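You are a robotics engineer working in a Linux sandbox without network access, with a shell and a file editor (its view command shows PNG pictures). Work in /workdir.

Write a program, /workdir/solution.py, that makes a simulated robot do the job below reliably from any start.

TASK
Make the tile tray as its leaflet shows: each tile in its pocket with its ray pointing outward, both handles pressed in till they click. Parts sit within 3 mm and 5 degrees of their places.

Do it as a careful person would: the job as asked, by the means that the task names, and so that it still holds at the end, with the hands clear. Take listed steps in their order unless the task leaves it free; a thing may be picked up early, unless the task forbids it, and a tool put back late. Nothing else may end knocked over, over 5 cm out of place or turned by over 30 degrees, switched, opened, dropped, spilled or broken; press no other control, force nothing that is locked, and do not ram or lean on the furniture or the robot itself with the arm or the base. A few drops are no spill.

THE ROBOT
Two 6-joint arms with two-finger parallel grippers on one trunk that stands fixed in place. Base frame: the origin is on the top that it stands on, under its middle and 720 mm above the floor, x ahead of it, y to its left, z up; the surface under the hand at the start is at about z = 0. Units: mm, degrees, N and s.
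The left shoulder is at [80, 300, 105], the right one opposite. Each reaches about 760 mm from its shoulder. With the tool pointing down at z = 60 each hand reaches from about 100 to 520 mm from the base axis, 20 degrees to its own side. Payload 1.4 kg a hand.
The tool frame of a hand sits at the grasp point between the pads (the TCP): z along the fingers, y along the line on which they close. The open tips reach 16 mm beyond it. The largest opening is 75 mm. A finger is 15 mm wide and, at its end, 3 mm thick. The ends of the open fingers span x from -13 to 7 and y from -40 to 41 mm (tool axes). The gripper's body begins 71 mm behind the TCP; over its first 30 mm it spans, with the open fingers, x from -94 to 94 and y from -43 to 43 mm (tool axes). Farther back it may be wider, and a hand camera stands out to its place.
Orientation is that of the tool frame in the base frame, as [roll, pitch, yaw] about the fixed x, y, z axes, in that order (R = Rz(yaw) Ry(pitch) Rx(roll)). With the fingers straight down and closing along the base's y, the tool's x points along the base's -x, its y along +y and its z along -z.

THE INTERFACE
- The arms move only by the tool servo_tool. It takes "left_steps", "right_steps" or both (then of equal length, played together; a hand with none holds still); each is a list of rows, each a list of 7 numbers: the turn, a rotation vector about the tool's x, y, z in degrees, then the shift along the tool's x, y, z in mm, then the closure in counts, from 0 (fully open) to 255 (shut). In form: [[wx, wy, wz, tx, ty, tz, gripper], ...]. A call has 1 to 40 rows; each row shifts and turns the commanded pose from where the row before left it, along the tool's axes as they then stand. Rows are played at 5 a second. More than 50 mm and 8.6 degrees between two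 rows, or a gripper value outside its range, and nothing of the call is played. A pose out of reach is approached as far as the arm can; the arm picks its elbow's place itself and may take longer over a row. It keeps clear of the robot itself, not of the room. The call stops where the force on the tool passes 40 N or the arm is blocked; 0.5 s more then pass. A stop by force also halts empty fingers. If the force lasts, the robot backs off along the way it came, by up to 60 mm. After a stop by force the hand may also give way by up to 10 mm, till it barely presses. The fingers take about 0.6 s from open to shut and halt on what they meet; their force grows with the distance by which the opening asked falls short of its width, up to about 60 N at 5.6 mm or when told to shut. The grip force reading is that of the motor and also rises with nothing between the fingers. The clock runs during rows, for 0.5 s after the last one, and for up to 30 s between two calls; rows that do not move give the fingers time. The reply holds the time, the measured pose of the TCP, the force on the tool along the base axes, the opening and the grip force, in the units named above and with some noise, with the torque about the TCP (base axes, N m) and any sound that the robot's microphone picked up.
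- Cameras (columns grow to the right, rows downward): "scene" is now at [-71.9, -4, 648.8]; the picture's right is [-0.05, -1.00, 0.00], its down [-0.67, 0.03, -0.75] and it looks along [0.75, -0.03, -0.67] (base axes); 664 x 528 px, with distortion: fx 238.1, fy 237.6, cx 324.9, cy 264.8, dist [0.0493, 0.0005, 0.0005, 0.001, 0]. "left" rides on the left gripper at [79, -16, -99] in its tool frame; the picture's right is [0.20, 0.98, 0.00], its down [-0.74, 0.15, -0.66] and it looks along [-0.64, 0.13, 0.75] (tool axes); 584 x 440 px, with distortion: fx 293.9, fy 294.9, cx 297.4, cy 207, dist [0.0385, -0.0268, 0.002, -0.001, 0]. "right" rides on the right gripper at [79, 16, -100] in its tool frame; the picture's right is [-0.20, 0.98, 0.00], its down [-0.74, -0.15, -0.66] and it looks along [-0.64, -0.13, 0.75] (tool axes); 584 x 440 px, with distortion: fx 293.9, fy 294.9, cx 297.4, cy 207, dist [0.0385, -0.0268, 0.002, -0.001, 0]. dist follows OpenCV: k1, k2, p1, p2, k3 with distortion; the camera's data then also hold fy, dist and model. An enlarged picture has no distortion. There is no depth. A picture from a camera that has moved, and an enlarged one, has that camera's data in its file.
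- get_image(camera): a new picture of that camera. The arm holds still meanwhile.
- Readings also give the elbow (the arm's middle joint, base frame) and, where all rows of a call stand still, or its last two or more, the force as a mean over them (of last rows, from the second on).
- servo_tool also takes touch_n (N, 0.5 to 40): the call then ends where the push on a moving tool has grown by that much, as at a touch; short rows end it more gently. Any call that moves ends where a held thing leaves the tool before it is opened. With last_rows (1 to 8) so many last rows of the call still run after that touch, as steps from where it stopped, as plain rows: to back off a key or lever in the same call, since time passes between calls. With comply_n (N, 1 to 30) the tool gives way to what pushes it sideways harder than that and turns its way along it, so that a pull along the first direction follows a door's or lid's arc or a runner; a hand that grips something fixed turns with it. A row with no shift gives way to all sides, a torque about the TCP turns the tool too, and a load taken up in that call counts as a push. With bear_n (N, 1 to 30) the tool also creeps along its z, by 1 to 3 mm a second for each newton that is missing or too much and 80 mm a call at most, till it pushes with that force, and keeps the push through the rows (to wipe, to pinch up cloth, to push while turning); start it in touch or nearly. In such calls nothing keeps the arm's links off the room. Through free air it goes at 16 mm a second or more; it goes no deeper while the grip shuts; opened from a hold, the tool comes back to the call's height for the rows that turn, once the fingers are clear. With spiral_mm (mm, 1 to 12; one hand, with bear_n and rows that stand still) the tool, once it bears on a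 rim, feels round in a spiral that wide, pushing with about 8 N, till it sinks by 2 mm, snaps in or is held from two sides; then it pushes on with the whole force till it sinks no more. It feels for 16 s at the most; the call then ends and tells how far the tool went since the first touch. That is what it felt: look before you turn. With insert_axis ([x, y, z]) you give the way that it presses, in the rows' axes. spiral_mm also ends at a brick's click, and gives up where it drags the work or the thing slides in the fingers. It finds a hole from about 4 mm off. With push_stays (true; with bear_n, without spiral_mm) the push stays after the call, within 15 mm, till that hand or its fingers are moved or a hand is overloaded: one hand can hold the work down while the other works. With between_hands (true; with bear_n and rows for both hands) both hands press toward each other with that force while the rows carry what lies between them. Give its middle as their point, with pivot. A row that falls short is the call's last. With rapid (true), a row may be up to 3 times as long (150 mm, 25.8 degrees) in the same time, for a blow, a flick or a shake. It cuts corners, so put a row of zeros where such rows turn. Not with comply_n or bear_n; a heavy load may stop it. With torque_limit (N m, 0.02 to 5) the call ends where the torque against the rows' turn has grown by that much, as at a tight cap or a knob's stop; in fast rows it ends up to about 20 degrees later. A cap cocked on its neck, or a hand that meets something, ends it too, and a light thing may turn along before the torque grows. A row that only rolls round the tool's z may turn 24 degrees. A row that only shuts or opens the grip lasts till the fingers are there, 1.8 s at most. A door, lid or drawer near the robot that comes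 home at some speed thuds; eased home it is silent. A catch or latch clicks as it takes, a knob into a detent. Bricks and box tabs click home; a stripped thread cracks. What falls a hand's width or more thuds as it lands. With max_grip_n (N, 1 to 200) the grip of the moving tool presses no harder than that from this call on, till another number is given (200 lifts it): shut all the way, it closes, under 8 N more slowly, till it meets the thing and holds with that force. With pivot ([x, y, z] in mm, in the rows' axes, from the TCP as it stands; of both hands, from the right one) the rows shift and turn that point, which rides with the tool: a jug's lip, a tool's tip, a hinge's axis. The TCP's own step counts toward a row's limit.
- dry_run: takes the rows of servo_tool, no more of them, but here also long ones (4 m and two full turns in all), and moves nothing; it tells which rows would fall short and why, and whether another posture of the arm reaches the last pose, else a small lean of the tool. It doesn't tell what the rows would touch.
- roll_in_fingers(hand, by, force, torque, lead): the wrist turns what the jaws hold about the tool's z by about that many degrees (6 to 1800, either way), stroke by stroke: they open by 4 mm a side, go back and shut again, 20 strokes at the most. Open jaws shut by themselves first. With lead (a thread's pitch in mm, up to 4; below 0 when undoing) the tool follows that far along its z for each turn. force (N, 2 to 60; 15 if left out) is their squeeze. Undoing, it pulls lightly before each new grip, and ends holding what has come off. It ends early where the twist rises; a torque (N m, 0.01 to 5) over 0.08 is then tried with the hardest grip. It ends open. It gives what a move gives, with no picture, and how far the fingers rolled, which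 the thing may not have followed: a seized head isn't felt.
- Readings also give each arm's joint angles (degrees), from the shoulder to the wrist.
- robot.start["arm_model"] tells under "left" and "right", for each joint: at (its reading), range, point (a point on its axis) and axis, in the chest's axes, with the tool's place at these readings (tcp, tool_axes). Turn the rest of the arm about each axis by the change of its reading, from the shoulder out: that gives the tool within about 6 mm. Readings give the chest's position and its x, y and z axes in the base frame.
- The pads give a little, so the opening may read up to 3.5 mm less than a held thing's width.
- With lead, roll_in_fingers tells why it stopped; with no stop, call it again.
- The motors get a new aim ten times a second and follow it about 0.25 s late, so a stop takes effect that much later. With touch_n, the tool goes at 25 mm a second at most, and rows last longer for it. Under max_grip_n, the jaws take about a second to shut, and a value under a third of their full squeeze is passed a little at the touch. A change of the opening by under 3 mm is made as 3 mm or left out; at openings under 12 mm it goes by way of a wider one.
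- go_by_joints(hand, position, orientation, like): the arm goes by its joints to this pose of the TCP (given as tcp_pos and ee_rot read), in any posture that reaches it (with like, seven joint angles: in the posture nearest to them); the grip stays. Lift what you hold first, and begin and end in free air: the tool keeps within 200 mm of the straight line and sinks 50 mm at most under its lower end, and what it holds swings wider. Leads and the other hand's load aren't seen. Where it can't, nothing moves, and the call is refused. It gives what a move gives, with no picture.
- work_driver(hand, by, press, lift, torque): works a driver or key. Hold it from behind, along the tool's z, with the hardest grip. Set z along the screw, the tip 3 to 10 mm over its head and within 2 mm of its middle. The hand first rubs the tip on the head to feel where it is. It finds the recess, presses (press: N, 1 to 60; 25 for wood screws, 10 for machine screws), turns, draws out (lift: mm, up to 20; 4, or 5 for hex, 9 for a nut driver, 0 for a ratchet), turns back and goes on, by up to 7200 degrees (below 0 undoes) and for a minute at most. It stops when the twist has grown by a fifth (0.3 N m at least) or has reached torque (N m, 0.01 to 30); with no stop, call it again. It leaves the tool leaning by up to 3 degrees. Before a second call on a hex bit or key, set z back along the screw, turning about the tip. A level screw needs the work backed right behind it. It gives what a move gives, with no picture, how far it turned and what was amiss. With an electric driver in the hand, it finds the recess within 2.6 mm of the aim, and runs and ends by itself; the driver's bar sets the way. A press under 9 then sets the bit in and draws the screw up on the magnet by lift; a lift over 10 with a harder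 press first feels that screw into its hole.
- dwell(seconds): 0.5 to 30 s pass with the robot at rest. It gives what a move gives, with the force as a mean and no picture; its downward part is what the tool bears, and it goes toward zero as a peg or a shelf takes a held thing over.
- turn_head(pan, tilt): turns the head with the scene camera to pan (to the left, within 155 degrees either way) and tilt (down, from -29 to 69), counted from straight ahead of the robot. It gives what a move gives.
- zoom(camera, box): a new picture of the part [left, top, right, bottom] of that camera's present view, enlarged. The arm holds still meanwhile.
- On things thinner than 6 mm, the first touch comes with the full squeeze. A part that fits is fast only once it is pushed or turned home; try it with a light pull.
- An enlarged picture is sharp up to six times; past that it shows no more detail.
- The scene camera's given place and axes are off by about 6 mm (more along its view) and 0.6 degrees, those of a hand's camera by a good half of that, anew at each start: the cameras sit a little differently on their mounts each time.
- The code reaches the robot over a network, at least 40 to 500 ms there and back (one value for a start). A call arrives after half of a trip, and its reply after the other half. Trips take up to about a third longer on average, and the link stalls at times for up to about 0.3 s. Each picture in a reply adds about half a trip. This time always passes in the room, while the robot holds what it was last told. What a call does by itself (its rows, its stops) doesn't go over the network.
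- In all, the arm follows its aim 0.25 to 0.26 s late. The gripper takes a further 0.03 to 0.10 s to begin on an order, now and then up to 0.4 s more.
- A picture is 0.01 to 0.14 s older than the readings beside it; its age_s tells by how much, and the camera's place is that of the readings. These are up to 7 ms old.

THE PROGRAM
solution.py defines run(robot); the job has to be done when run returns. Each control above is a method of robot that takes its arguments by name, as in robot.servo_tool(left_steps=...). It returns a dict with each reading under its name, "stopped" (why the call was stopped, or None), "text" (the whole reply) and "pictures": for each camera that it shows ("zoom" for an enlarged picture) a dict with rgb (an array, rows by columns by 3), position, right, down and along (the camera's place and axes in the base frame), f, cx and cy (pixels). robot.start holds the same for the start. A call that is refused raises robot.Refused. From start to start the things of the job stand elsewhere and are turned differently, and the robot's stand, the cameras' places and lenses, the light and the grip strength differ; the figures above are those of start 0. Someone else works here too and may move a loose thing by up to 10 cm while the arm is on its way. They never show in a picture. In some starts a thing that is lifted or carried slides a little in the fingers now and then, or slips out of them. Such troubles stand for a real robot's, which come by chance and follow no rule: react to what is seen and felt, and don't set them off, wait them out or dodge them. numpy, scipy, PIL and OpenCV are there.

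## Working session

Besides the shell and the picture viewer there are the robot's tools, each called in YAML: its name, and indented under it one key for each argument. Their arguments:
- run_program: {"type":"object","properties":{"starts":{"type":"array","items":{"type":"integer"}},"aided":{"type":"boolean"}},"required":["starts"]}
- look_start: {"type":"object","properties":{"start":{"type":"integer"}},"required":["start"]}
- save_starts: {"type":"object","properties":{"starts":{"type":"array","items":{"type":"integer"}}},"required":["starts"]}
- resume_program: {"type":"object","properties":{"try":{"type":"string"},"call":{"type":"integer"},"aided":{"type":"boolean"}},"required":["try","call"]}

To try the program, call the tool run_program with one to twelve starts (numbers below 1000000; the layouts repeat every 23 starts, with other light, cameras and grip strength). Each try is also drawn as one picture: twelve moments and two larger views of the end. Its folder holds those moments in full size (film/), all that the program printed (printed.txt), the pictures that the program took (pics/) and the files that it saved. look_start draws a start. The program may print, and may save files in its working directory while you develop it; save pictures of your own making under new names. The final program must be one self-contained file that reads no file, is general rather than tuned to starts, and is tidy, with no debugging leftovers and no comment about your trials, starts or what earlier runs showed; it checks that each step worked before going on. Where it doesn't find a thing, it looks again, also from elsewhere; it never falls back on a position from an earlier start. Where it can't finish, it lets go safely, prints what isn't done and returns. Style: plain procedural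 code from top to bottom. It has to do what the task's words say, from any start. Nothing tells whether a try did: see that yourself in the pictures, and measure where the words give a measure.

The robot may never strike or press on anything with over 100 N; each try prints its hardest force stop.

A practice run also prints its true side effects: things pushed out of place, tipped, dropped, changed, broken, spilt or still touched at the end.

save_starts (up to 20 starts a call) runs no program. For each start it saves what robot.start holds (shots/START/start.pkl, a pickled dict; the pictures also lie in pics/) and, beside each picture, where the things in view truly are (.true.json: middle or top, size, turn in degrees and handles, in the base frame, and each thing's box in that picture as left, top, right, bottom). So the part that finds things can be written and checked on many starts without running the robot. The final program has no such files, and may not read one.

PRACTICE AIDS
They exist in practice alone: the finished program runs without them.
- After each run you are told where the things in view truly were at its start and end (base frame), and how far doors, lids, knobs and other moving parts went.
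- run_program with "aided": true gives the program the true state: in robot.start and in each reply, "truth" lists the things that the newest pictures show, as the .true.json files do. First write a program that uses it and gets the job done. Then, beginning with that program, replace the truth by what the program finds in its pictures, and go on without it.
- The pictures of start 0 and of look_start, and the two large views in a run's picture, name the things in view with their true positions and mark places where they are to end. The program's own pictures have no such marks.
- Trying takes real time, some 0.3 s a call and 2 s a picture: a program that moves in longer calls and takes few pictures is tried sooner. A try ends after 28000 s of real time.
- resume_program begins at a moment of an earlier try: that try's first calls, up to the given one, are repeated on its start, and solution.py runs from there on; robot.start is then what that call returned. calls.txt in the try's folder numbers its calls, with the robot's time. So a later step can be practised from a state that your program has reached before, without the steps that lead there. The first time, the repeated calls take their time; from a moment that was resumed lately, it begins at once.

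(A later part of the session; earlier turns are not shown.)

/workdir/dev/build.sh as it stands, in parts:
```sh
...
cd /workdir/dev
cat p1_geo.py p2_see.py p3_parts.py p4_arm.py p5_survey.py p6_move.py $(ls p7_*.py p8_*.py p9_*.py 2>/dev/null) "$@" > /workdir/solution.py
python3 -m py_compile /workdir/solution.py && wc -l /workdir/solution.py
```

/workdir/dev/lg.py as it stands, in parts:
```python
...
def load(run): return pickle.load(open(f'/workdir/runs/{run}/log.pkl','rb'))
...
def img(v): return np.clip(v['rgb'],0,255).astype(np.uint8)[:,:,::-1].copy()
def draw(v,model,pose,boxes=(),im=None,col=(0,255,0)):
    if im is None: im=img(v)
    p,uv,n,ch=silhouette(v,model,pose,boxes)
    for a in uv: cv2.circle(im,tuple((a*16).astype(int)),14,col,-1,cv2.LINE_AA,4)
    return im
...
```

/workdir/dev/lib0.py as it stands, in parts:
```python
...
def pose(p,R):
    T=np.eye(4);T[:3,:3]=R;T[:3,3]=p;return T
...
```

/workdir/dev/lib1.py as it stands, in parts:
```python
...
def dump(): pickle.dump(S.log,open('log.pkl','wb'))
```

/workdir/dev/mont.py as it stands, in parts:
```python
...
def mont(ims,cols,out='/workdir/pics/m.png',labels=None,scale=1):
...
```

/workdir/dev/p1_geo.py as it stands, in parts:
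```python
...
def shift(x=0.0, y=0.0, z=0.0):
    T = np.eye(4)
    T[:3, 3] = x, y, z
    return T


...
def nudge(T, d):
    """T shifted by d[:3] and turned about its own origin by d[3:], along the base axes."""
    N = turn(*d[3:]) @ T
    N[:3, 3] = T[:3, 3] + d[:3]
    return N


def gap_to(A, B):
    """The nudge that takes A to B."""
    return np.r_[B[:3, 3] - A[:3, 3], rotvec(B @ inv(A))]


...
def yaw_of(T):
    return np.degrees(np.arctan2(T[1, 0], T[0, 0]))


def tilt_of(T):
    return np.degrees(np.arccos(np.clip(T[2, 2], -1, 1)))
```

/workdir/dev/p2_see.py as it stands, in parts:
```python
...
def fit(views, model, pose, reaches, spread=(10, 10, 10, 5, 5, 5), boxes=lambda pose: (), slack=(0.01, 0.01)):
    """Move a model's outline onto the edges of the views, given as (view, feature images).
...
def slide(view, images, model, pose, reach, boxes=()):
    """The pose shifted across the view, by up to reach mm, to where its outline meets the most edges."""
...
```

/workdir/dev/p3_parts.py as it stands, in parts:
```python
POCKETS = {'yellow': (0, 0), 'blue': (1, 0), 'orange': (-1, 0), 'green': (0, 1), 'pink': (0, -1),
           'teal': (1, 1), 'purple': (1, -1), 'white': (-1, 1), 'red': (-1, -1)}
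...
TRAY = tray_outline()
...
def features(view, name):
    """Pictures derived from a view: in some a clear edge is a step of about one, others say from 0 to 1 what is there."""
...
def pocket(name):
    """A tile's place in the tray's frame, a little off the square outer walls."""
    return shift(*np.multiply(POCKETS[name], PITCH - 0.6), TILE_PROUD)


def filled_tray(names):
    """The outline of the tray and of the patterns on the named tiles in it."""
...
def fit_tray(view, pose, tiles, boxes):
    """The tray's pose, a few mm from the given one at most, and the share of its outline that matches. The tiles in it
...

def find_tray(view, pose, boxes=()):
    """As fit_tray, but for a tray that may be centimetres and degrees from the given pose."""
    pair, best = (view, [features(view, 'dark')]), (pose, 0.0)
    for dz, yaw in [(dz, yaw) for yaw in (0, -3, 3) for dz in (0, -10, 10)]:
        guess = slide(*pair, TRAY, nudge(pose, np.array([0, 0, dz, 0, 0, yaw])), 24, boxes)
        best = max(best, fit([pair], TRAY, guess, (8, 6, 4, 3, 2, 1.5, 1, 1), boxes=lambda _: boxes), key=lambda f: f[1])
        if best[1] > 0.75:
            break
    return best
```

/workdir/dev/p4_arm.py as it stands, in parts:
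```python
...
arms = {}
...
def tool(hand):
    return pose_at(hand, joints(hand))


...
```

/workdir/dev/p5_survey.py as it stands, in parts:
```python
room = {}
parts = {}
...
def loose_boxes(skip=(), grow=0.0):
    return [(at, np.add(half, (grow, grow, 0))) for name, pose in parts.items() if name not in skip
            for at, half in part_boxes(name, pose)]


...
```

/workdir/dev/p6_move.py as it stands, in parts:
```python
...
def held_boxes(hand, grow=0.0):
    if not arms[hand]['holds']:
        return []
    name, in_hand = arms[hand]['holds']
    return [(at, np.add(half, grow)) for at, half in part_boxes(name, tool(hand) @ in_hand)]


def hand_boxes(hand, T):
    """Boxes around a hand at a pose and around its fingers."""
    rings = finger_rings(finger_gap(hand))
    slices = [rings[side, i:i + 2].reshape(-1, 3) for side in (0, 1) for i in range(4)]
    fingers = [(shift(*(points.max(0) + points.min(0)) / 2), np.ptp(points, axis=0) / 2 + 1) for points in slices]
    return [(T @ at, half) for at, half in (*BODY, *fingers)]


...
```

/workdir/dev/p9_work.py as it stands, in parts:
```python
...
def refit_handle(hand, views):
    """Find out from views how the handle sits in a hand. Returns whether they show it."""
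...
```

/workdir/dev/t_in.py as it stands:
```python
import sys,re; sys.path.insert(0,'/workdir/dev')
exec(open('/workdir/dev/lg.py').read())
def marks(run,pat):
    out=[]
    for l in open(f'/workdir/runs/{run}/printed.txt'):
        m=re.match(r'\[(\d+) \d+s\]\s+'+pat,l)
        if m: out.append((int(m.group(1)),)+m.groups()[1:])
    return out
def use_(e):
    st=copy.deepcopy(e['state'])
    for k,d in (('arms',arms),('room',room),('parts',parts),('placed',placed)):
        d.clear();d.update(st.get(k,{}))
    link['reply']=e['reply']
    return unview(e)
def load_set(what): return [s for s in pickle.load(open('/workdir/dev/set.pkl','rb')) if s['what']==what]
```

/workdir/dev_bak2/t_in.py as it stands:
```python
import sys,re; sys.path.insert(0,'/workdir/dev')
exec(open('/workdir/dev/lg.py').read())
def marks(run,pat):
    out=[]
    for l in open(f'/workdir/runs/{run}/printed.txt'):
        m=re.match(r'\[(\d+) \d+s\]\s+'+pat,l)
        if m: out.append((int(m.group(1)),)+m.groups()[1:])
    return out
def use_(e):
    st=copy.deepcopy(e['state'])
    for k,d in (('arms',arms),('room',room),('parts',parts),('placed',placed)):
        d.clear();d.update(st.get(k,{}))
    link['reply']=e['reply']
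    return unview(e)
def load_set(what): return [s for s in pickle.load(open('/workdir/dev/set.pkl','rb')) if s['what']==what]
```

```bash
cd /workdir; cat > /tmp/mk2.py <<'E'
exec(open('/workdir/dev/t_in.py').read())
S=[]
for run in sys.argv[1:]:
    L=load(run)
    def ent(n):
        e=[x for x in L if 'view' in x and x['n']<=n][-1]
        return dict(e,reply=[x for x in L if 'reply' in x and x['n']<=e['n'] and 'left_tcp_pos' in x['reply']][-1]['reply'],
                    now=[x for x in L if 'reply' in x and x['n']<=e['n'] and 'truth' in x['reply']][-1]['reply']['truth'])
    for n,_ in marks(run,r'measure (\S+).* at '):
        S.append(dict(run=run,n=n,close=ent(n-2),left=ent(n-1),side=ent(n)))
    del L
pickle.dump(S,open('/workdir/dev/hset.pkl','wb'));print(len(S))
E
python3 /tmp/mk2.py 019_start4 019_start5 019_start7 019_start9 019_start11 018_start0 018_start1 018_start2 018_start3; ls -la dev/*.pkl
cat > /tmp/v.py <<'E'
exec(open('/workdir/dev/t_in.py').read())
S=pickle.load(open('/workdir/dev/hset.pkl','rb'))
ims=[]
for s in (S[3],S[20],S[40]):
    for k in ('close','left','side'): ims.append(img(use_(s[k])))
mont(ims,3,scale=0.8)
print([ (s['run'],s['n'],s['left']['view']['hand'],s['side']['view']['hand']) for s in S][:5])
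print([t for t in S[3]['side']['now']])
E
python3 /tmp/v.py
```

```text
122
-rw-r--r-- 1 agent agent   3172214 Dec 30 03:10 dev/heads.pkl
-rw-r--r-- 1 agent agent  38191476 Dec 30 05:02 dev/hset.pkl
-rw-r--r-- 1 agent agent  37774957 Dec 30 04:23 dev/set.pkl
-rw-r--r-- 1 agent agent  80867571 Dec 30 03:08 dev/set018.pkl
-rw-r--r-- 1 agent agent 118314403 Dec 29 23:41 dev/views.pkl
[('019_start4', 477, 'left', 'right'), ('019_start4', 482, 'left', 'right'), ('019_start4', 486, 'left', 'right'), ('019_start4', 542, 'left', 'right'), ('019_start4', 581, 'left', 'right')]
[{'name': 'teal tile', 'centre': [363.0, 300.0, 24.0], 'size': [48.0, 48.0, 10.0], 'yaw': -90.0, 'tilt': 0, 'foot_top_z': [19.0, 29.0]}, {'name': 'blue tile', 'centre': [363.0, 248.0, 24.0], 'size': [48.0, 48.0, 10.0], 'yaw': -90.0, 'tilt': 0, 'foot_top_z': [19.0, 29.0]}, {'name': 'purple tile', 'centre': [362.0, 193.0, 24.0], 'size': [48.0, 48.0, 10.0], 'yaw': -90.0, 'tilt': 0, 'foot_top_z': [19.0, 29.0]}, {'name': 'green tile', 'centre': [309.0, 299.0, 24.0], 'size': [48.0, 48.0, 10.0], 'yaw': -90.0, 'tilt': 0, 'foot_top_z': [19.0, 29.0]}, {'name': 'yellow tile', 'centre': [309.0, 247.0, 24.0], 'size': [48.0, 48.0, 10.0], 'yaw': -180.0, 'tilt': 0, 'foot_top_z': [19.0, 29.0]}, {'name': 'pink tile', 'centre': [309.0, 194.0, 24.0], 'size': [48.0, 48.0, 10.0], 'yaw': -90.0, 'tilt': 0, 'foot_top_z': [19.0, 29.0]}, {'name': 'white tile', 'centre': [257.0, 300.0, 24.0], 'size': [48.0, 48.0, 10.0], 'yaw': -90.0, 'tilt': 0, 'foot_top_z': [19.0, 29.0]}, {'name': 'orange tile', 'centre': [257.0, 247.0, 24.0], 'size': [48.0, 48.0, 10.0], 'yaw': -90.0, 'tilt': 0, 'foot_top_z': [19.0, 29.0]}, {'name': 'red tile', 'centre': [257.0, 193.0, 24.0], 'size': [48.0, 48.0, 10.0], 'yaw': -90.0, 'tilt': 0, 'foot_top_z': [19.0,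 29.0]}, {'name': 'tray handle', 'centre': [309.0, 345.0, 36.0], 'size': [12.0, 96.0, 42.0], 'yaw': -89.0, 'tilt': 0, 'foot_top_z': [15.0, 57.0]}, {'name': 'tray handle', 'centre': [314.0, 146.0, 65.0], 'size': [12.0, 96.0, 42.0], 'yaw': -90.0, 'tilt': 1, 'foot_top_z': [43.0, 86.0]}, {'name': 'tray frame', 'centre': [310.0, 247.0, 17.0], 'size': [228.0, 182.0, 14.0], 'yaw': -90.0, 'tilt': 0, 'foot_top_z': [10.0, 24.0]}, {'name': 'tile work board', 'centre': [355.0, 345.0, 11.0], 'size': [450.0, 310.0, 21.0], 'yaw': -90.0, 'tilt': 0, 'foot_top_z': [0.0, 21.0]}, {'name': 'tile parts board', 'centre': [343.0, -253.0, 5.0], 'size': [300.0, 300.0, 10.0], 'yaw': -100.0, 'tilt': 0, 'foot_top_z': [0.0, 10.0]}, {'name': 'tile tray leaflet', 'centre': [647.0, 97.0, 133.0], 'size': [420.0, 193.0, 265.0], 'yaw': -90.0, 'tilt': 0, 'foot_top_z': [0.0, 265.0]}]
```

View /workdir/pics/m.png

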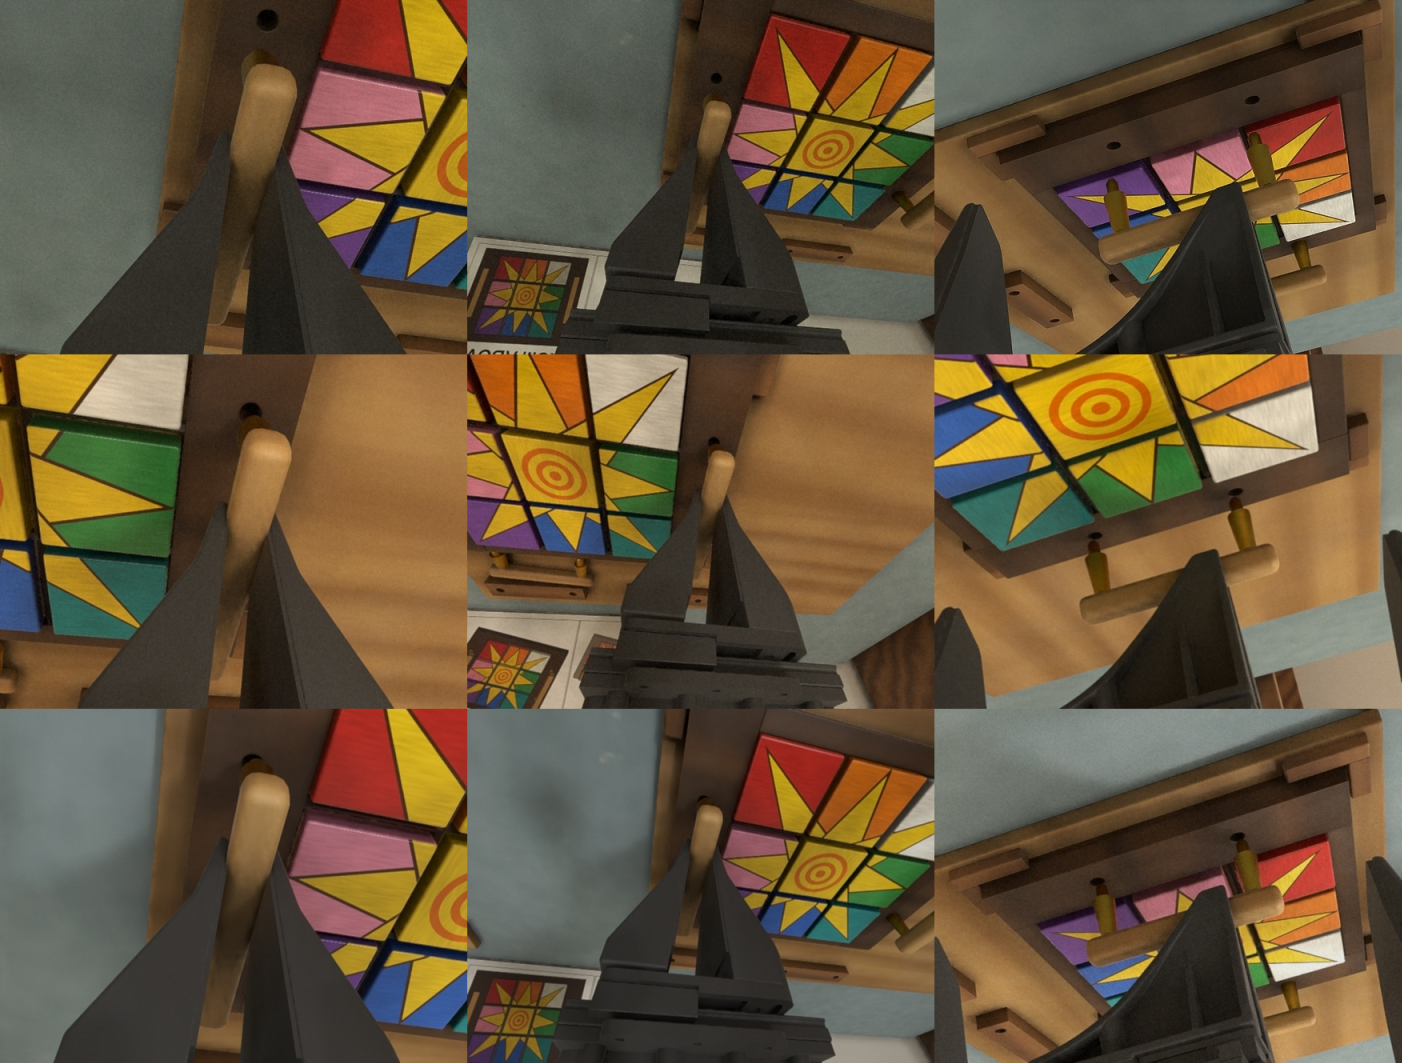

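```bash
cd /workdir; cat > /tmp/h2.py <<'E'
exec(open('/workdir/dev/t_in.py').read())
S=pickle.load(open('/workdir/dev/hset.pkl','rb'))
def old_fit(view, pose, tiles, boxes=()):
    pair = view, [features(view, 'dark')]
    guesses = [pose] + [slide(*pair, TRAY, shift(z=dz) @ pose, 7.5, boxes) for dz in (0, -3, 3)]
    fits = [fit([pair], TRAY, guess, (2, 1.5, 1, 0.7), (3, 3, 3, 0.6, 0.6, 0.6), lambda _: boxes) for guess in guesses]
    return max(fits, key=lambda found: found[1])
def mk(rot1,t2,rot2,reaches=(1,0.7,0.7)):
    def f(view, pose, tiles, boxes):
        pair, model = (view, [features(view, 'dark'), features(view, 'yellow')]), filled_tray(tiles)
        def hiding(at):
            return [(at @ inv(pose) @ box, half) for box, half in boxes]
        guesses = [pose] + [slide(*pair, model, guess, 9, hiding(guess)) for guess in (shift(z=dz) @ pose for dz in (0, -4, 4))]
        seen, share = max((fit([pair], model, guess, (3, 2, 1.5, 1.2), (3, 3, 3, rot1,rot1,rot1), hiding, (0.01, 0.3))
                           for guess in guesses), key=lambda found: found[1])
        if not t2: return seen,share
        return fit([pair], TRAY, seen, reaches, (t2,t2,t2,rot2,rot2,rot2), hiding)[0], share
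    return f
V={'old':old_fit,'cur':mk(.6,.4,.15),'only':mk(.6,0,0),'r.15':mk(.15,.4,.15),'r.15 loose':mk(.15,2,.4,(1.5,1,.7,.7)),'r.6 loose':mk(.6,2,.6,(1.5,1,.7,.7))}
keys=sys.argv[1].split(',')
R={k:[] for k in keys}
for s in S[::2]:
    for k in keys:
        f=V[k];out=[]
        for w,o in (('side','left'),('left','right')):
            v=use_(s[w])
            if k!='old':
                for name in placed&set(POCKETS): parts[name]=room['tray']@pocket(name)
            boxes=loose_boxes(grow=2.5)+held_boxes('left',2.5)+hand_boxes(o,tool(o))
            out.append((v,)+f(v,room['tray'],placed&set(POCKETS),boxes))
        (side,st,ss),(lv,tray,ls)=out
        close=use_(s['close'])
        ok=refit_handle('left',[close,dict(side,pose=tray@inv(st)@side['pose'])])
        est=inv(tray)@tool('left')@arms['left']['holds'][1]@shift(z=-15)
        now=s['side']['now'];T=[t for t in now if t['name']=='tray frame'][0]
        c=est[:3,3]+np.r_[T['centre'][:2],24]
        h=min([t for t in now if t['name']=='tray handle'],key=lambda t:norm(c-t['centre']))
        R[k].append([s['run'],s['n'],ss,ls,ok,*(c-h['centre']),(yaw_of(est)-h['yaw']+T['yaw']+90)%180-90,tilt_of(est)-h['tilt']])
pickle.dump(R,open(f'/tmp/R{sys.argv[2]}.pkl','wb'))
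for k in keys:
    A=np.array([r[2:] for r in R[k]],float)
    print(k,'shares',np.percentile(A[:,0],[0,10,50]),np.percentile(A[:,1],[0,10,50]),'ok',A[:,2].mean(),'mean',np.median(A[:,3:],0),'sd',A[:,3:].std(0),'p90',np.percentile(abs(A[:,3:]),90,0))
E
export OMP_NUM_THREADS=1; (time python3 /tmp/h2.py old,cur,only a) > /tmp/a.txt 2>&1 & (python3 /tmp/h2.py "r.15,r.15 loose,r.6 loose" b) > /tmp/b.txt 2>&1; wait; cat /tmp/a.txt /tmp/b.txt
```

```text
old shares [0.64 0.68 0.78] [0.4  0.54 0.76] ok 1.0 mean [ 0.19 -0.16 -0.26  0.06 -0.26] sd [0.67 1.07 0.69 0.69 0.69] p90 [1.22 1.33 1.17 1.22 0.99]
cur shares [0.74 0.87 0.92] [0.62 0.67 0.75] ok 1.0 mean [ 0.24 -0.03 -0.29  0.23 -0.18] sd [0.6  0.86 0.61 1.01 0.83] p90 [1.21 1.31 1.08 2.05 1.42]
only shares [0.74 0.87 0.92] [0.62 0.67 0.75] ok 1.0 mean [ 0.17  0.01 -0.22  0.27 -0.1 ] sd [0.62 0.85 0.58 1.01 0.93] p90 [1.21 1.28 1.18 1.98 1.52]

real	1m22.204s
user	1m21.415s
sys	0m0.431s
r.15 shares [0.73 0.82 0.9 ] [0.56 0.59 0.68] ok 1.0 mean [ 0.36 -0.14 -0.25 -0.   -0.4 ] sd [0.56 0.63 0.61 0.75 0.62] p90 [1.04 1.03 0.91 1.22 0.92]
r.15 loose shares [0.73 0.82 0.9 ] [0.56 0.59 0.68] ok 1.0 mean [ 0.25 -0.24 -0.16 -0.06 -0.29] sd [0.53 0.67 0.5  0.6  0.67] p90 [0.85 1.04 0.94 1.16 0.99]
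r.6 loose shares [0.74 0.87 0.92] [0.62 0.67 0.75] ok 1.0 mean [ 0.13 -0.13 -0.19  0.26 -0.33] sd [0.66 0.91 0.63 1.06 0.83] p90 [1.02 1.39 1.12 2.48 1.27]
```

```bash
cd /workdir; cat > /tmp/v.py <<'E'
import pickle,numpy as np
np.set_printoptions(precision=1,suppress=True,linewidth=200)
R={**pickle.load(open('/tmp/Ra.pkl','rb')),**pickle.load(open('/tmp/Rb.pkl','rb'))}
for i in range(0,len(R['old']),2):
    print(i,*R['old'][i][:2],*[np.array(R[k][i][5:]) for k in ('old','only','r.15 loose')])
E
python3 /tmp/v.py
```

```text
0 019_start4 477 [ 1.3  0.5 -0.1 -0.2 -0.2] [ 1.1  0.   0.2  0.3 -0.5] [ 1.5  0.6 -0.2  0.1 -0.5]
2 019_start4 581 [-0.2  0.1 -0.4 -0.3 -0.5] [ 0.3  1.1 -0.5 -0.8  0.3] [-0.1  0.1 -0.3 -0.3 -0.5]
4 019_start5 470 [ 0.3 -0.6  0.5 -0.5 -0.8] [ 0.3 -1.7  1.4  0.5 -0.4] [ 0.2 -0.8  0.6  0.   0. ]
6 019_start5 547 [-0.1  1.6 -0.4  0.4  0.1] [ 0.1  1.   0.2 -0.4  0.4] [ 0.4  1.5 -0.2  0.1  0. ]
8 019_start7 460 [ 0.8 -0.9 -0.3 -0.2 -0.1] [ 0.5  0.1 -0.7  1.2  0.4] [ 1.1 -0.4 -0.5  0.3 -0.4]
10 019_start7 485 [-0.1 -1.  -0.2  0.3 -1.5] [-0.3  0.1 -0.7  2.1 -0.9] [-0.9  0.  -0.7  1.7 -0.9]
12 019_start7 575 [ 0.1 -0.5  0.1 -1.2  0.2] [ 0.4  0.  -0.1  0.1  1.2] [ 0.3 -0.7  0.2 -1.3  0.5]
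14 019_start9 507 [-0.1  0.  -0.2  0.6 -0.4] [ 0.7 -1.   0.3  0.7 -0.5] [-0.4  0.1 -0.2  0.9 -0.1]
16 019_start9 585 [ 1.9  1.8 -2.   0.2  0.4] [ 1.4 -0.1 -0.5  0.3  0.3] [ 0.9 -0.5 -0.1  0.2  0.3]
18 019_start9 650 [-0.3 -0.4  0.  -0.2  0.8] [ 0.7 -0.   0.1 -0.4  0.9] [-0.1 -0.8  0.3 -0.4  0.9]
20 019_start9 723 [ 0.4  0.6 -0.5  0.3 -0.3] [ 1.3  0.6 -0.3  0.3 -0.3] [ 0.5 -0.2  0.1 -0.5 -0.7]
22 019_start9 798 [1.7 0.2 0.1 0.1 0.2] [ 1.3  0.6  0.4 -0.1  1. ] [ 0.7 -0.1  0.7 -0.   0.5]
24 019_start9 878 [ 0.4  0.4 -0.1 -0.2 -0.3] [ 0.3  0.8 -0.2  0.9 -0.9] [ 0.6  0.2  0.2 -0.3 -0.3]
26 019_start11 494 [ 0.5 -0.2  0.2 -0.5 -0.1] [ 0.3  0.8 -0.6  0.9 -0.1] [ 0.8  0.5 -0.4 -0.1 -0.8]
28 019_start11 517 [-1.   0.4 -1.2  1.1 -3.1] [-0.5  0.2 -1.   1.3 -3.2] [-0.9  0.4 -1.   1.3 -3.1]
30 019_start11 586 [-0.1 -0.2 -0.4 -0.3 -0.6] [-0.4  1.3 -1.3  1.5  0.3] [-0.8  1.  -1.2  1.3 -0.4]
32 018_start0 468 [ 0.6  0.1 -0.3  0.1  0.4] [ 0.  -1.6  1.  -0.1  0.3] [ 0.6  0.1 -0.3  0.1  0.3]
34 018_start0 493 [ 0.4 -0.2  0.2 -0.5 -0.3] [ 0.1 -1.2  0.8  0.2 -0.2] [ 0.5  0.1  0.1 -0.3 -0.4]
36 018_start0 571 [-0.2  0.6 -0.8 -0.9  0.1] [ 0.2  1.  -0.5 -1.8  1.8] [ 0.1  0.6 -0.6 -1.3  0.4]
38 018_start1 926 [ 0.2 -1.1 -0.2  0.4 -0.3] [-0.1 -0.8 -0.4  0.6  0.3] [ 0.2 -1.  -0.3  0.6  0. ]
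40 018_start1 1009 [-1.  -5.8  2.5 -0.  -0.5] [ 0.1  0.  -0.1 -0.5  1.9] [ 0.1 -0.4 -0.1 -0.2  0.8]
42 018_start2 810 [-0.4 -0.1  0.2 -0.7 -0.5] [-1.3 -0.1  0.1  0.9 -0.3] [-0.8  0.6 -0.3  0.1 -0.6]
44 018_start2 862 [-0.5 -0.9  0.3  0.2 -0.7] [-0.2 -0.1 -0.2  0.4 -1.9] [-0.5 -1.   0.4 -0.2 -0.6]
46 018_start2 893 [ 0.2 -0.8  0.1  0.3 -0.1] [ 0.  -0.6 -0.  -0.3 -0.8] [ 0.1 -1.   0.2 -0.5 -0.3]
48 018_start3 631 [ 0.2 -0.3 -0.5 -0.3  0.8] [-0.5 -0.1 -1.   2.3  1.5] [-0.3  0.2 -1.   0.6  1. ]
50 018_start3 651 [-0.6  2.3 -1.7  1.3 -0.3] [-0.2  0.4 -0.2  2.  -0. ] [ 0.   0.9 -0.4  0.7 -0.7]
52 018_start3 671 [ 0.3 -0.3 -0.5 -0.1 -0.3] [-0.1 -0.2 -1.2  1.8 -0.2] [ 0.3 -0.5 -0.4 -0.4 -0.3]
54 018_start3 695 [-0.6  0.7 -1.3  2.2 -1.8] [-0.1 -0.7 -0.3  2.3 -1.1] [ 0.5 -0.9  0.2 -0.1 -1.3]
56 018_start3 775 [ 0.8 -0.   0.3  0.2 -0.7] [ 0.8  0.   0.6 -0.3 -0.7] [ 0.8 -0.   0.3  0.1 -0.7]
58 018_start3 805 [ 0.2 -0.5  0.1  0.4 -0.3] [ 0.6  0.2 -0.1 -0.4  0.5] [ 0.3 -0.4  0.2  0.2 -0.3]
60 018_start3 870 [ 0.5 -0.8 -0.3  0.  -0.8] [ 0.7 -0.1 -0.7 -1.1 -0.1] [ 0.4 -0.8 -0.4 -0.1 -0.7]
```

```bash
cd /workdir/dev; python3 - <<'E'
import re
p=open('p3_parts.py').read()
a=p.index('    seen, share = max((fit([pair], model, guess, (3, 2, 1.5, 1.2)')
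b=p.index('def find_tray')
p=p[:a]+'''    seen, share = max((fit([pair], model, guess, (3, 2, 1.5, 1.2), (3, 3, 3, 0.15, 0.15, 0.15), hiding, (0.01, 0.3))
                       for guess in guesses), key=lambda found: found[1])
    return fit([pair], TRAY, seen, (1.5, 1, 0.7, 0.7), (2, 2, 2, 0.4, 0.4, 0.4), hiding)[0], share


'''+p[b:]
p=p.replace('"""As fit_tray, but for a tray that may be centimetres and degrees from the given pose."""','"""The pose of a tray that may be centimetres and degrees from the given one, and the share of its outline that matches."""')
open('p3_parts.py','w').write(p)
E
cat > /tmp/h3.py <<'E'
exec(open('/workdir/dev/t_in.py').read())
S=pickle.load(open('/workdir/dev/hset.pkl','rb'))
rng=np.random.default_rng(0)
out=[]
for s in S[::8]:
    row=[]
    for w,o in (('side','left'),('left','right')):
        v=use_(s[w])
        for name in placed&set(POCKETS): parts[name]=room['tray']@pocket(name)
        boxes=loose_boxes(grow=2.5)+held_boxes('left',2.5)+hand_boxes(o,tool(o))
        a,sa=fit_tray(v,room['tray'],placed&set(POCKETS),boxes)
        row+=[sa]
        for d in (np.r_[18,12,0,0,0,0],np.r_[0,0,0,0,0,2.5],np.r_[0,0,0,0,2.5,0]):
            b,sb=fit_tray(v,nudge(room['tray'],d*rng.choice([-1,1],6)),placed&set(POCKETS),boxes)
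            row+=[sb,norm(gap_to(a,b)[3:]) if d[3:].any() else norm(gap_to(a,b)[:3])]
    print(np.array(row))
E
python3 /tmp/h3.py
```

```text
[ 0.89  0.2  12.74  0.55  2.01  0.63  2.51  0.77  0.1  19.61  0.31  2.37  0.56  2.11]
[ 0.83  0.74  3.3   0.53  1.95  0.89  2.29  0.65  0.1  19.23  0.32  2.03  0.54  2.48]
[0.93 0.92 4.59 0.42 2.11 0.54 2.31 0.69 0.65 3.6  0.27 2.51 0.63 2.4 ]
[ 0.96  0.21 18.69  0.47  2.61  0.73  2.1   0.59  0.29 20.26  0.45  1.62  0.54  2.32]
[ 0.97  0.51  9.28  0.54  2.46  0.68  2.22  0.68  0.45 10.38  0.31  2.55  0.6   2.53]
[ 0.94  0.33 15.8   0.47  2.38  0.54  2.81  0.68  0.13 13.08  0.32  2.04  0.59  2.48]
[ 0.84  0.19 20.11  0.49  2.46  0.56  1.91  0.67  0.5   9.72  0.31  2.51  0.57  2.48]
[ 0.92  0.24 16.14  0.53  2.39  0.73  2.41  0.63  0.19 16.82  0.24  2.8   0.58  2.34]
[ 0.89  0.16 28.12  0.75  1.8   0.76  2.48  0.66  0.58  9.49  0.33  1.79  0.55  2.22]
[ 0.93  0.5  13.35  0.51  1.9   0.75  1.94  0.77  0.19 20.03  0.42  1.16  0.67  2.54]
[ 0.91  0.16 33.13  0.51  2.56  0.51  2.13  0.74  0.24 20.19  0.31  2.59  0.78  2.25]
[ 0.9   0.28 16.25  0.44  2.25  0.58  1.97  0.59  0.46 10.75  0.35  2.13  0.67  2.47]
[ 0.81  0.6   3.02  0.51  2.33  0.7   2.43  0.7   0.12 22.01  0.29  2.63  0.68  2.47]
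[ 0.82  0.46 11.09  0.47  2.31  0.64  2.61  0.72  0.35  8.32  0.47  2.33  0.71  2.43]
[ 0.95  0.14 21.66  0.48  2.44  0.6   2.18  0.71  0.1  33.05  0.31  2.51  0.7   2.46]
[ 0.87  0.12 13.84  0.58  2.28  0.61  2.78  0.74  0.57  4.87  0.29  2.54  0.69  2.43]
```

```bash
cd /workdir; cat > /tmp/h4.py <<'E'
exec(open('/workdir/dev/t_in.py').read())
S=pickle.load(open('/workdir/dev/hset.pkl','rb'))[::2]
ims=[]
for i in (48,10):
    s=S[i];v=use_(s['left']);o='right'
    for name in placed&set(POCKETS): parts[name]=room['tray']@pocket(name)
    boxes=loose_boxes(grow=2.5)+held_boxes('left',2.5)+hand_boxes(o,tool(o))
    pair, model = (v, [features(v, 'dark'), features(v, 'yellow')]), filled_tray(POCKETS)
    a,_=fit_tray(v,room['tray'],POCKETS,boxes)
    b,sb=fit([pair], model, a, (3, 2, 1.5, 1.2,1,1), (3, 3, 3, 1,1,1), lambda at:boxes, (0.01, 0.3))
    print(gap_to(room['tray'],a),gap_to(room['tray'],b),sb,[(t['name'],t['centre'],t['yaw']) for t in s['left']['now'] if 'tile' in t['name'] or 'frame' in t['name']])
    for p in (a,b):
        w=dict(v,rgb=cv2.resize(v['rgb'],None,fx=2,fy=2,interpolation=cv2.INTER_CUBIC),f=v['f']*2,c=v['c']*2+.5,hidden=cv2.resize(v['hidden'],None,fx=2,fy=2))
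        ims.append(draw(w,model,p,boxes)[:640,420:1168] )
mont(ims,2)
E
python3 /tmp/h4.py
```

```text
[-1.59  0.5  -0.69  0.22  0.05 -0.28] [-1.18  0.54 -0.69  0.45  0.21 -0.06] 0.7583333333333333 [('teal tile', [314.0, 250.0, 24.0], -90.0), ('blue tile', [313.0, 198.0, 24.0], -90.0), ('purple tile', [314.0, 143.0, 24.0], -90.0), ('green tile', [262.0, 249.0, 24.0], -90.0), ('yellow tile', [261.0, 197.0, 24.0], 90.0), ('pink tile', [260.0, 144.0, 24.0], -90.0), ('white tile', [207.0, 250.0, 24.0], -90.0), ('orange tile', [207.0, 197.0, 24.0], -90.0), ('red tile', [208.0, 143.0, 24.0], -90.0), ('tile work board', [305.0, 295.0, 11.0], -90.0), ('tray frame', [261.0, 197.0, 17.0], -90.0), ('tile tray leaflet', [597.0, 62.0, 133.0], -90.0)]
[-0.76  0.58 -1.07  0.09 -0.09 -0.34] [-0.74  0.5  -1.06  0.17 -0.09 -0.41] 0.8181818181818182 [('teal tile', [364.0, 300.0, 24.0], -90.0), ('blue tile', [364.0, 247.0, 24.0], -90.0), ('purple tile', [364.0, 194.0, 24.0], -91.0), ('green tile', [311.0, 300.0, 24.0], -90.0), ('yellow tile', [311.0, 247.0, 24.0], 180.0), ('pink tile', [312.0, 195.0, 24.0], -90.0), ('white tile', [258.0, 300.0, 24.0], -90.0), ('orange tile', [258.0, 248.0, 24.0], -90.0), ('red tile', [257.0, 195.0, 24.0], -90.0), ('tile work board', [355.0, 345.0, 11.0], -90.0), ('tray frame', [311.0, 247.0, 17.0], -90.0), ('tile tray leaflet', [647.0, 116.0, 133.0], -90.0), ('tile parts board', [372.0, -240.0, 5.0], -89.0)]
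```

View /workdir/pics/m.png

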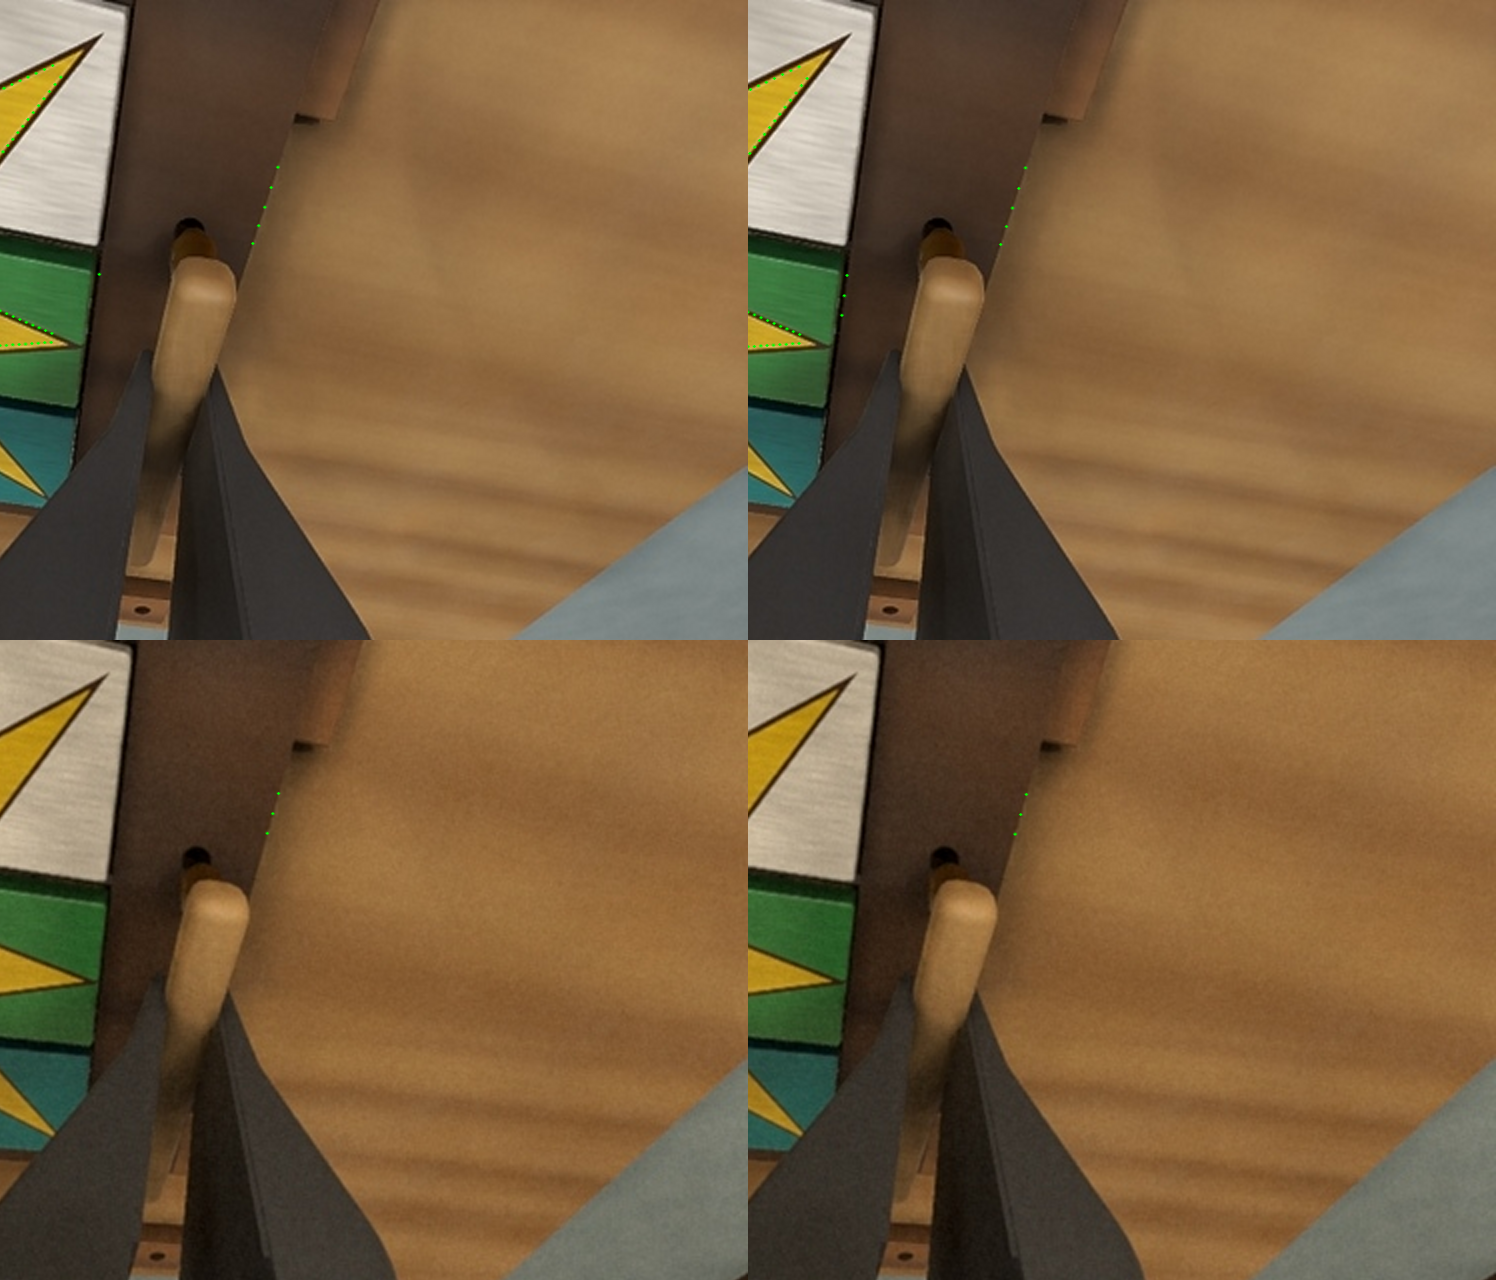

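```bash
cd /workdir; cat > /tmp/h4.py <<'E'
exec(open('/workdir/dev/t_in.py').read())
S=pickle.load(open('/workdir/dev/hset.pkl','rb'))[::2]
ims=[]
for i in (48,10):
    s=S[i];v=use_(s['left']);o='right'
    for name in placed&set(POCKETS): parts[name]=room['tray']@pocket(name)
    boxes=loose_boxes(grow=2.5)+held_boxes('left',2.5)+hand_boxes(o,tool(o))
    hid=lambda at:[(at @ inv(room['tray']) @ box, half) for box, half in boxes]
    pair, model = (v, [features(v, 'dark'), features(v, 'yellow')]), filled_tray(POCKETS)
    a,_=fit_tray(v,room['tray'],POCKETS,boxes)
    b,sb=fit([pair], model, a, (3, 2, 1.5, 1.2,1,1), (3, 3, 3, 1,1,1), hid, (0.01, 0.3))
    print(gap_to(room['tray'],a),gap_to(room['tray'],b),sb)
    if i==48:
      for p in (a,b):
        w=dict(v,rgb=cv2.resize(v['rgb'],None,fx=2,fy=2,interpolation=cv2.INTER_CUBIC),f=v['f']*2,c=v['c']*2+.5,hidden=cv2.resize(v['hidden'],None,fx=2,fy=2))
        ims.append(draw(w,model,p,hid(p))[:640,:800] )
mont(ims,2)
E
python3 /tmp/h4.py
```

```text
[-1.59  0.5  -0.69  0.22  0.05 -0.28] [-2.43  1.93  0.63  1.38  0.25  0.07] 0.7320441988950276
[-0.76  0.58 -1.07  0.09 -0.09 -0.34] [-0.37  0.42 -0.72 -0.63 -0.77 -0.23] 0.6871508379888268
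```

View /workdir/pics/m.png

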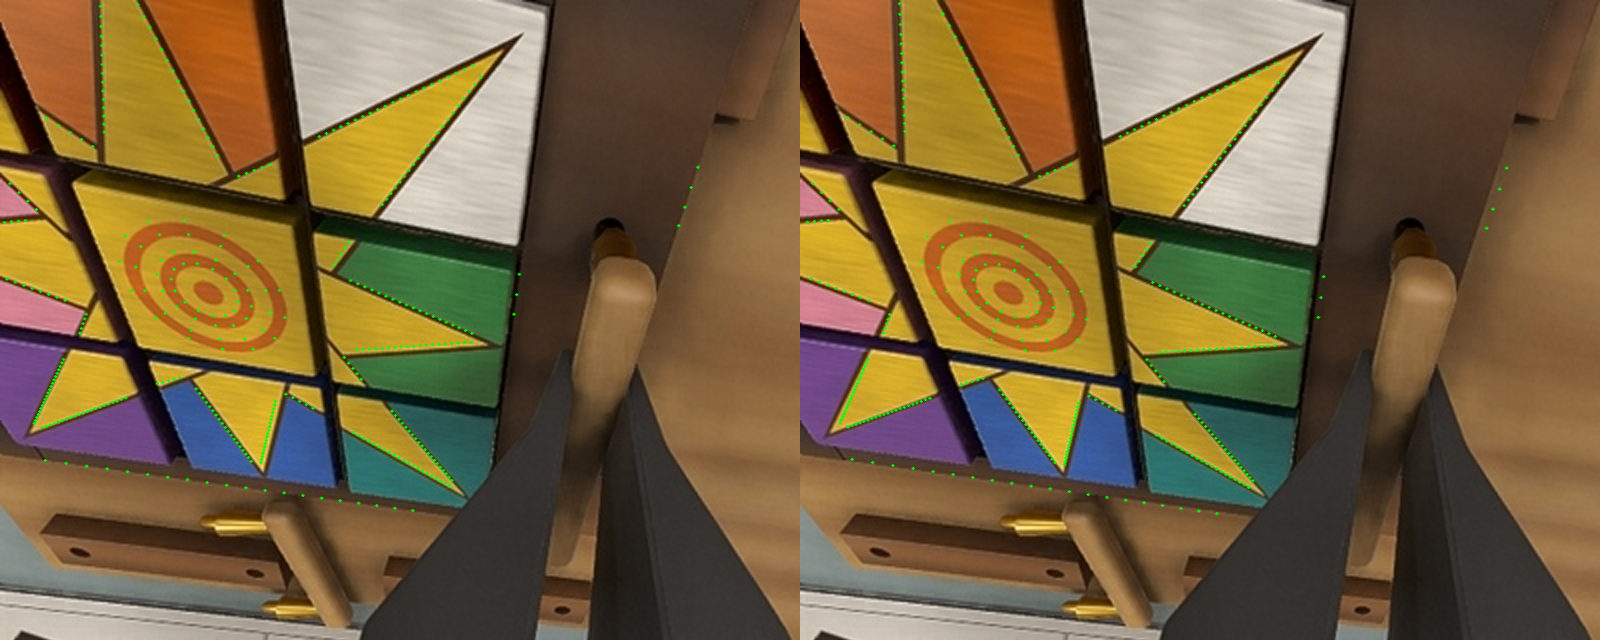

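```bash
cd /workdir; cat > /tmp/v.py <<'E'
exec(open('/workdir/dev/t_in.py').read())
S=pickle.load(open('/workdir/dev/hset.pkl','rb'))
done=set();D={n:[] for n in POCKETS}
for s in S:
    if s['run'] in done or s['run'].startswith('018'): continue
    done.add(s['run']);now={t['name']:t for t in s['side']['now']+s['left']['now']}
    for n in POCKETS:
        if n+' tile' in now: D[n].append(np.subtract(now[n+' tile']['centre'],now['tray frame']['centre'])[:2]-np.multiply(POCKETS[n],53))
for n in D: print(n,POCKETS[n],np.mean(D[n],0),np.std(D[n],0))
E
python3 /tmp/v.py
sed -i 's/^V={/_p=pocket\ndef pocket(name): return shift(*np.multiply(POCKETS[name], 53), TILE_PROUD)\nV={/' /tmp/h2.py
export OMP_NUM_THREADS=1; (python3 /tmp/h2.py cur,only a) > /tmp/a.txt 2>&1 & (python3 /tmp/h2.py "r.15 loose,r.6 loose" b) > /tmp/b.txt 2>&1; wait; cat /tmp/a.txt /tmp/b.txt
```

```text
yellow (0, 0) [-0.6 -0.2] [0.49 0.4 ]
blue (1, 0) [-0.4  0.6] [0.49 0.49]
orange (-1, 0) [ 0.  -0.2] [0.   0.75]
green (0, 1) [-0.4 -0.2] [0.8 0.4]
pink (0, -1) [0.  0.2] [0.89 0.4 ]
teal (1, 1) [0.  0.4] [0.   0.49]
purple (1, -1) [-0.4 -0.6] [0.49 0.49]
white (-1, 1) [-0.2  0. ] [0.4 0. ]
red (-1, -1) [-0.4 -0.4] [0.49 0.8 ]
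cur shares [0.76 0.86 0.93] [0.61 0.66 0.76] ok 1.0 mean [ 0.19 -0.04 -0.35  0.19 -0.24] sd [0.61 1.02 0.72 0.87 0.92] p90 [1.09 1.83 1.23 1.65 1.46]
only shares [0.76 0.86 0.93] [0.61 0.66 0.76] ok 1.0 mean [ 0.12 -0.15 -0.27  0.19 -0.18] sd [0.65 1.   0.65 0.9  0.93] p90 [1.26 1.91 1.15 1.71 1.38]
r.15 loose shares [0.76 0.83 0.89] [0.59 0.64 0.7 ] ok 1.0 mean [ 0.25 -0.29 -0.13 -0.   -0.32] sd [0.51 0.66 0.52 0.57 0.66] p90 [0.83 1.11 0.97 1.04 1.  ]
r.6 loose shares [0.76 0.86 0.93] [0.61 0.66 0.76] ok 1.0 mean [ 0.13 -0.23 -0.26  0.22 -0.19] sd [0.65 1.11 0.75 0.99 0.89] p90 [1.   1.67 1.21 2.13 1.36]
```

```bash
cd /workdir; python3 - <<'E'
p=open('/tmp/h2.py').read()
p=p.replace("keys=sys.argv","""def mix(l,r): return lambda v,*a:(l if v['hand']=='left' else r)(v,*a)
V['m1']=mix(V['r.15 loose'],V['r.6 loose']);V['m2']=mix(V['r.15 loose'],mk(1,0,0));V['m3']=mix(mk(.1,2,.25,(1.5,1,.7,.7)),mk(.4,2,.4,(1.5,1,.7,.7)));V['m4']=mix(mk(.25,2,.4,(1.5,1,.7,.7)),mk(.25,2,.4,(1.5,1,.7,.7)))
keys=sys.argv""")
p=p.replace("tilt_of(est)-h['tilt']])","tilt_of(est)-h['tilt'],norm(gap_to(room['tray'],st)[3:]),norm(gap_to(room['tray'],tray)[3:])])")
open('/tmp/h2.py','w').write(p)
E
export OMP_NUM_THREADS=1; (python3 /tmp/h2.py m1,m2 a) > /tmp/a.txt 2>&1 & (python3 /tmp/h2.py m3,m4 b) > /tmp/b.txt 2>&1; wait; cat /tmp/a.txt /tmp/b.txt
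```

```text
m1 shares [0.76 0.86 0.93] [0.59 0.64 0.7 ] ok 1.0 mean [ 0.12 -0.05 -0.21  0.12 -0.32  0.61  0.33] sd [0.64 0.72 0.63 0.8  0.73 0.24 0.11] p90 [1.02 1.21 1.13 1.56 1.19 0.94 0.45]
m2 shares [0.77 0.86 0.93] [0.59 0.64 0.7 ] ok 1.0 mean [ 0.03 -0.12 -0.17  0.03 -0.22  0.56  0.33] sd [0.63 0.71 0.63 0.73 0.71 0.38 0.11] p90 [1.08 1.18 1.1  1.4  1.06 1.3  0.45]
m3 shares [0.76 0.86 0.92] [0.59 0.62 0.69] ok 1.0 mean [ 0.16 -0.02 -0.21 -0.03 -0.34  0.48  0.22] sd [0.62 0.63 0.54 0.75 0.76 0.19 0.06] p90 [0.88 0.97 1.   1.3  1.47 0.69 0.28]
m4 shares [0.76 0.85 0.9 ] [0.62 0.65 0.71] ok 1.0 mean [ 0.2  -0.33 -0.1   0.15 -0.27  0.35  0.41] sd [0.57 0.76 0.63 0.67 0.71 0.19 0.13] p90 [0.84 1.41 1.09 1.25 1.16 0.64 0.59]
```

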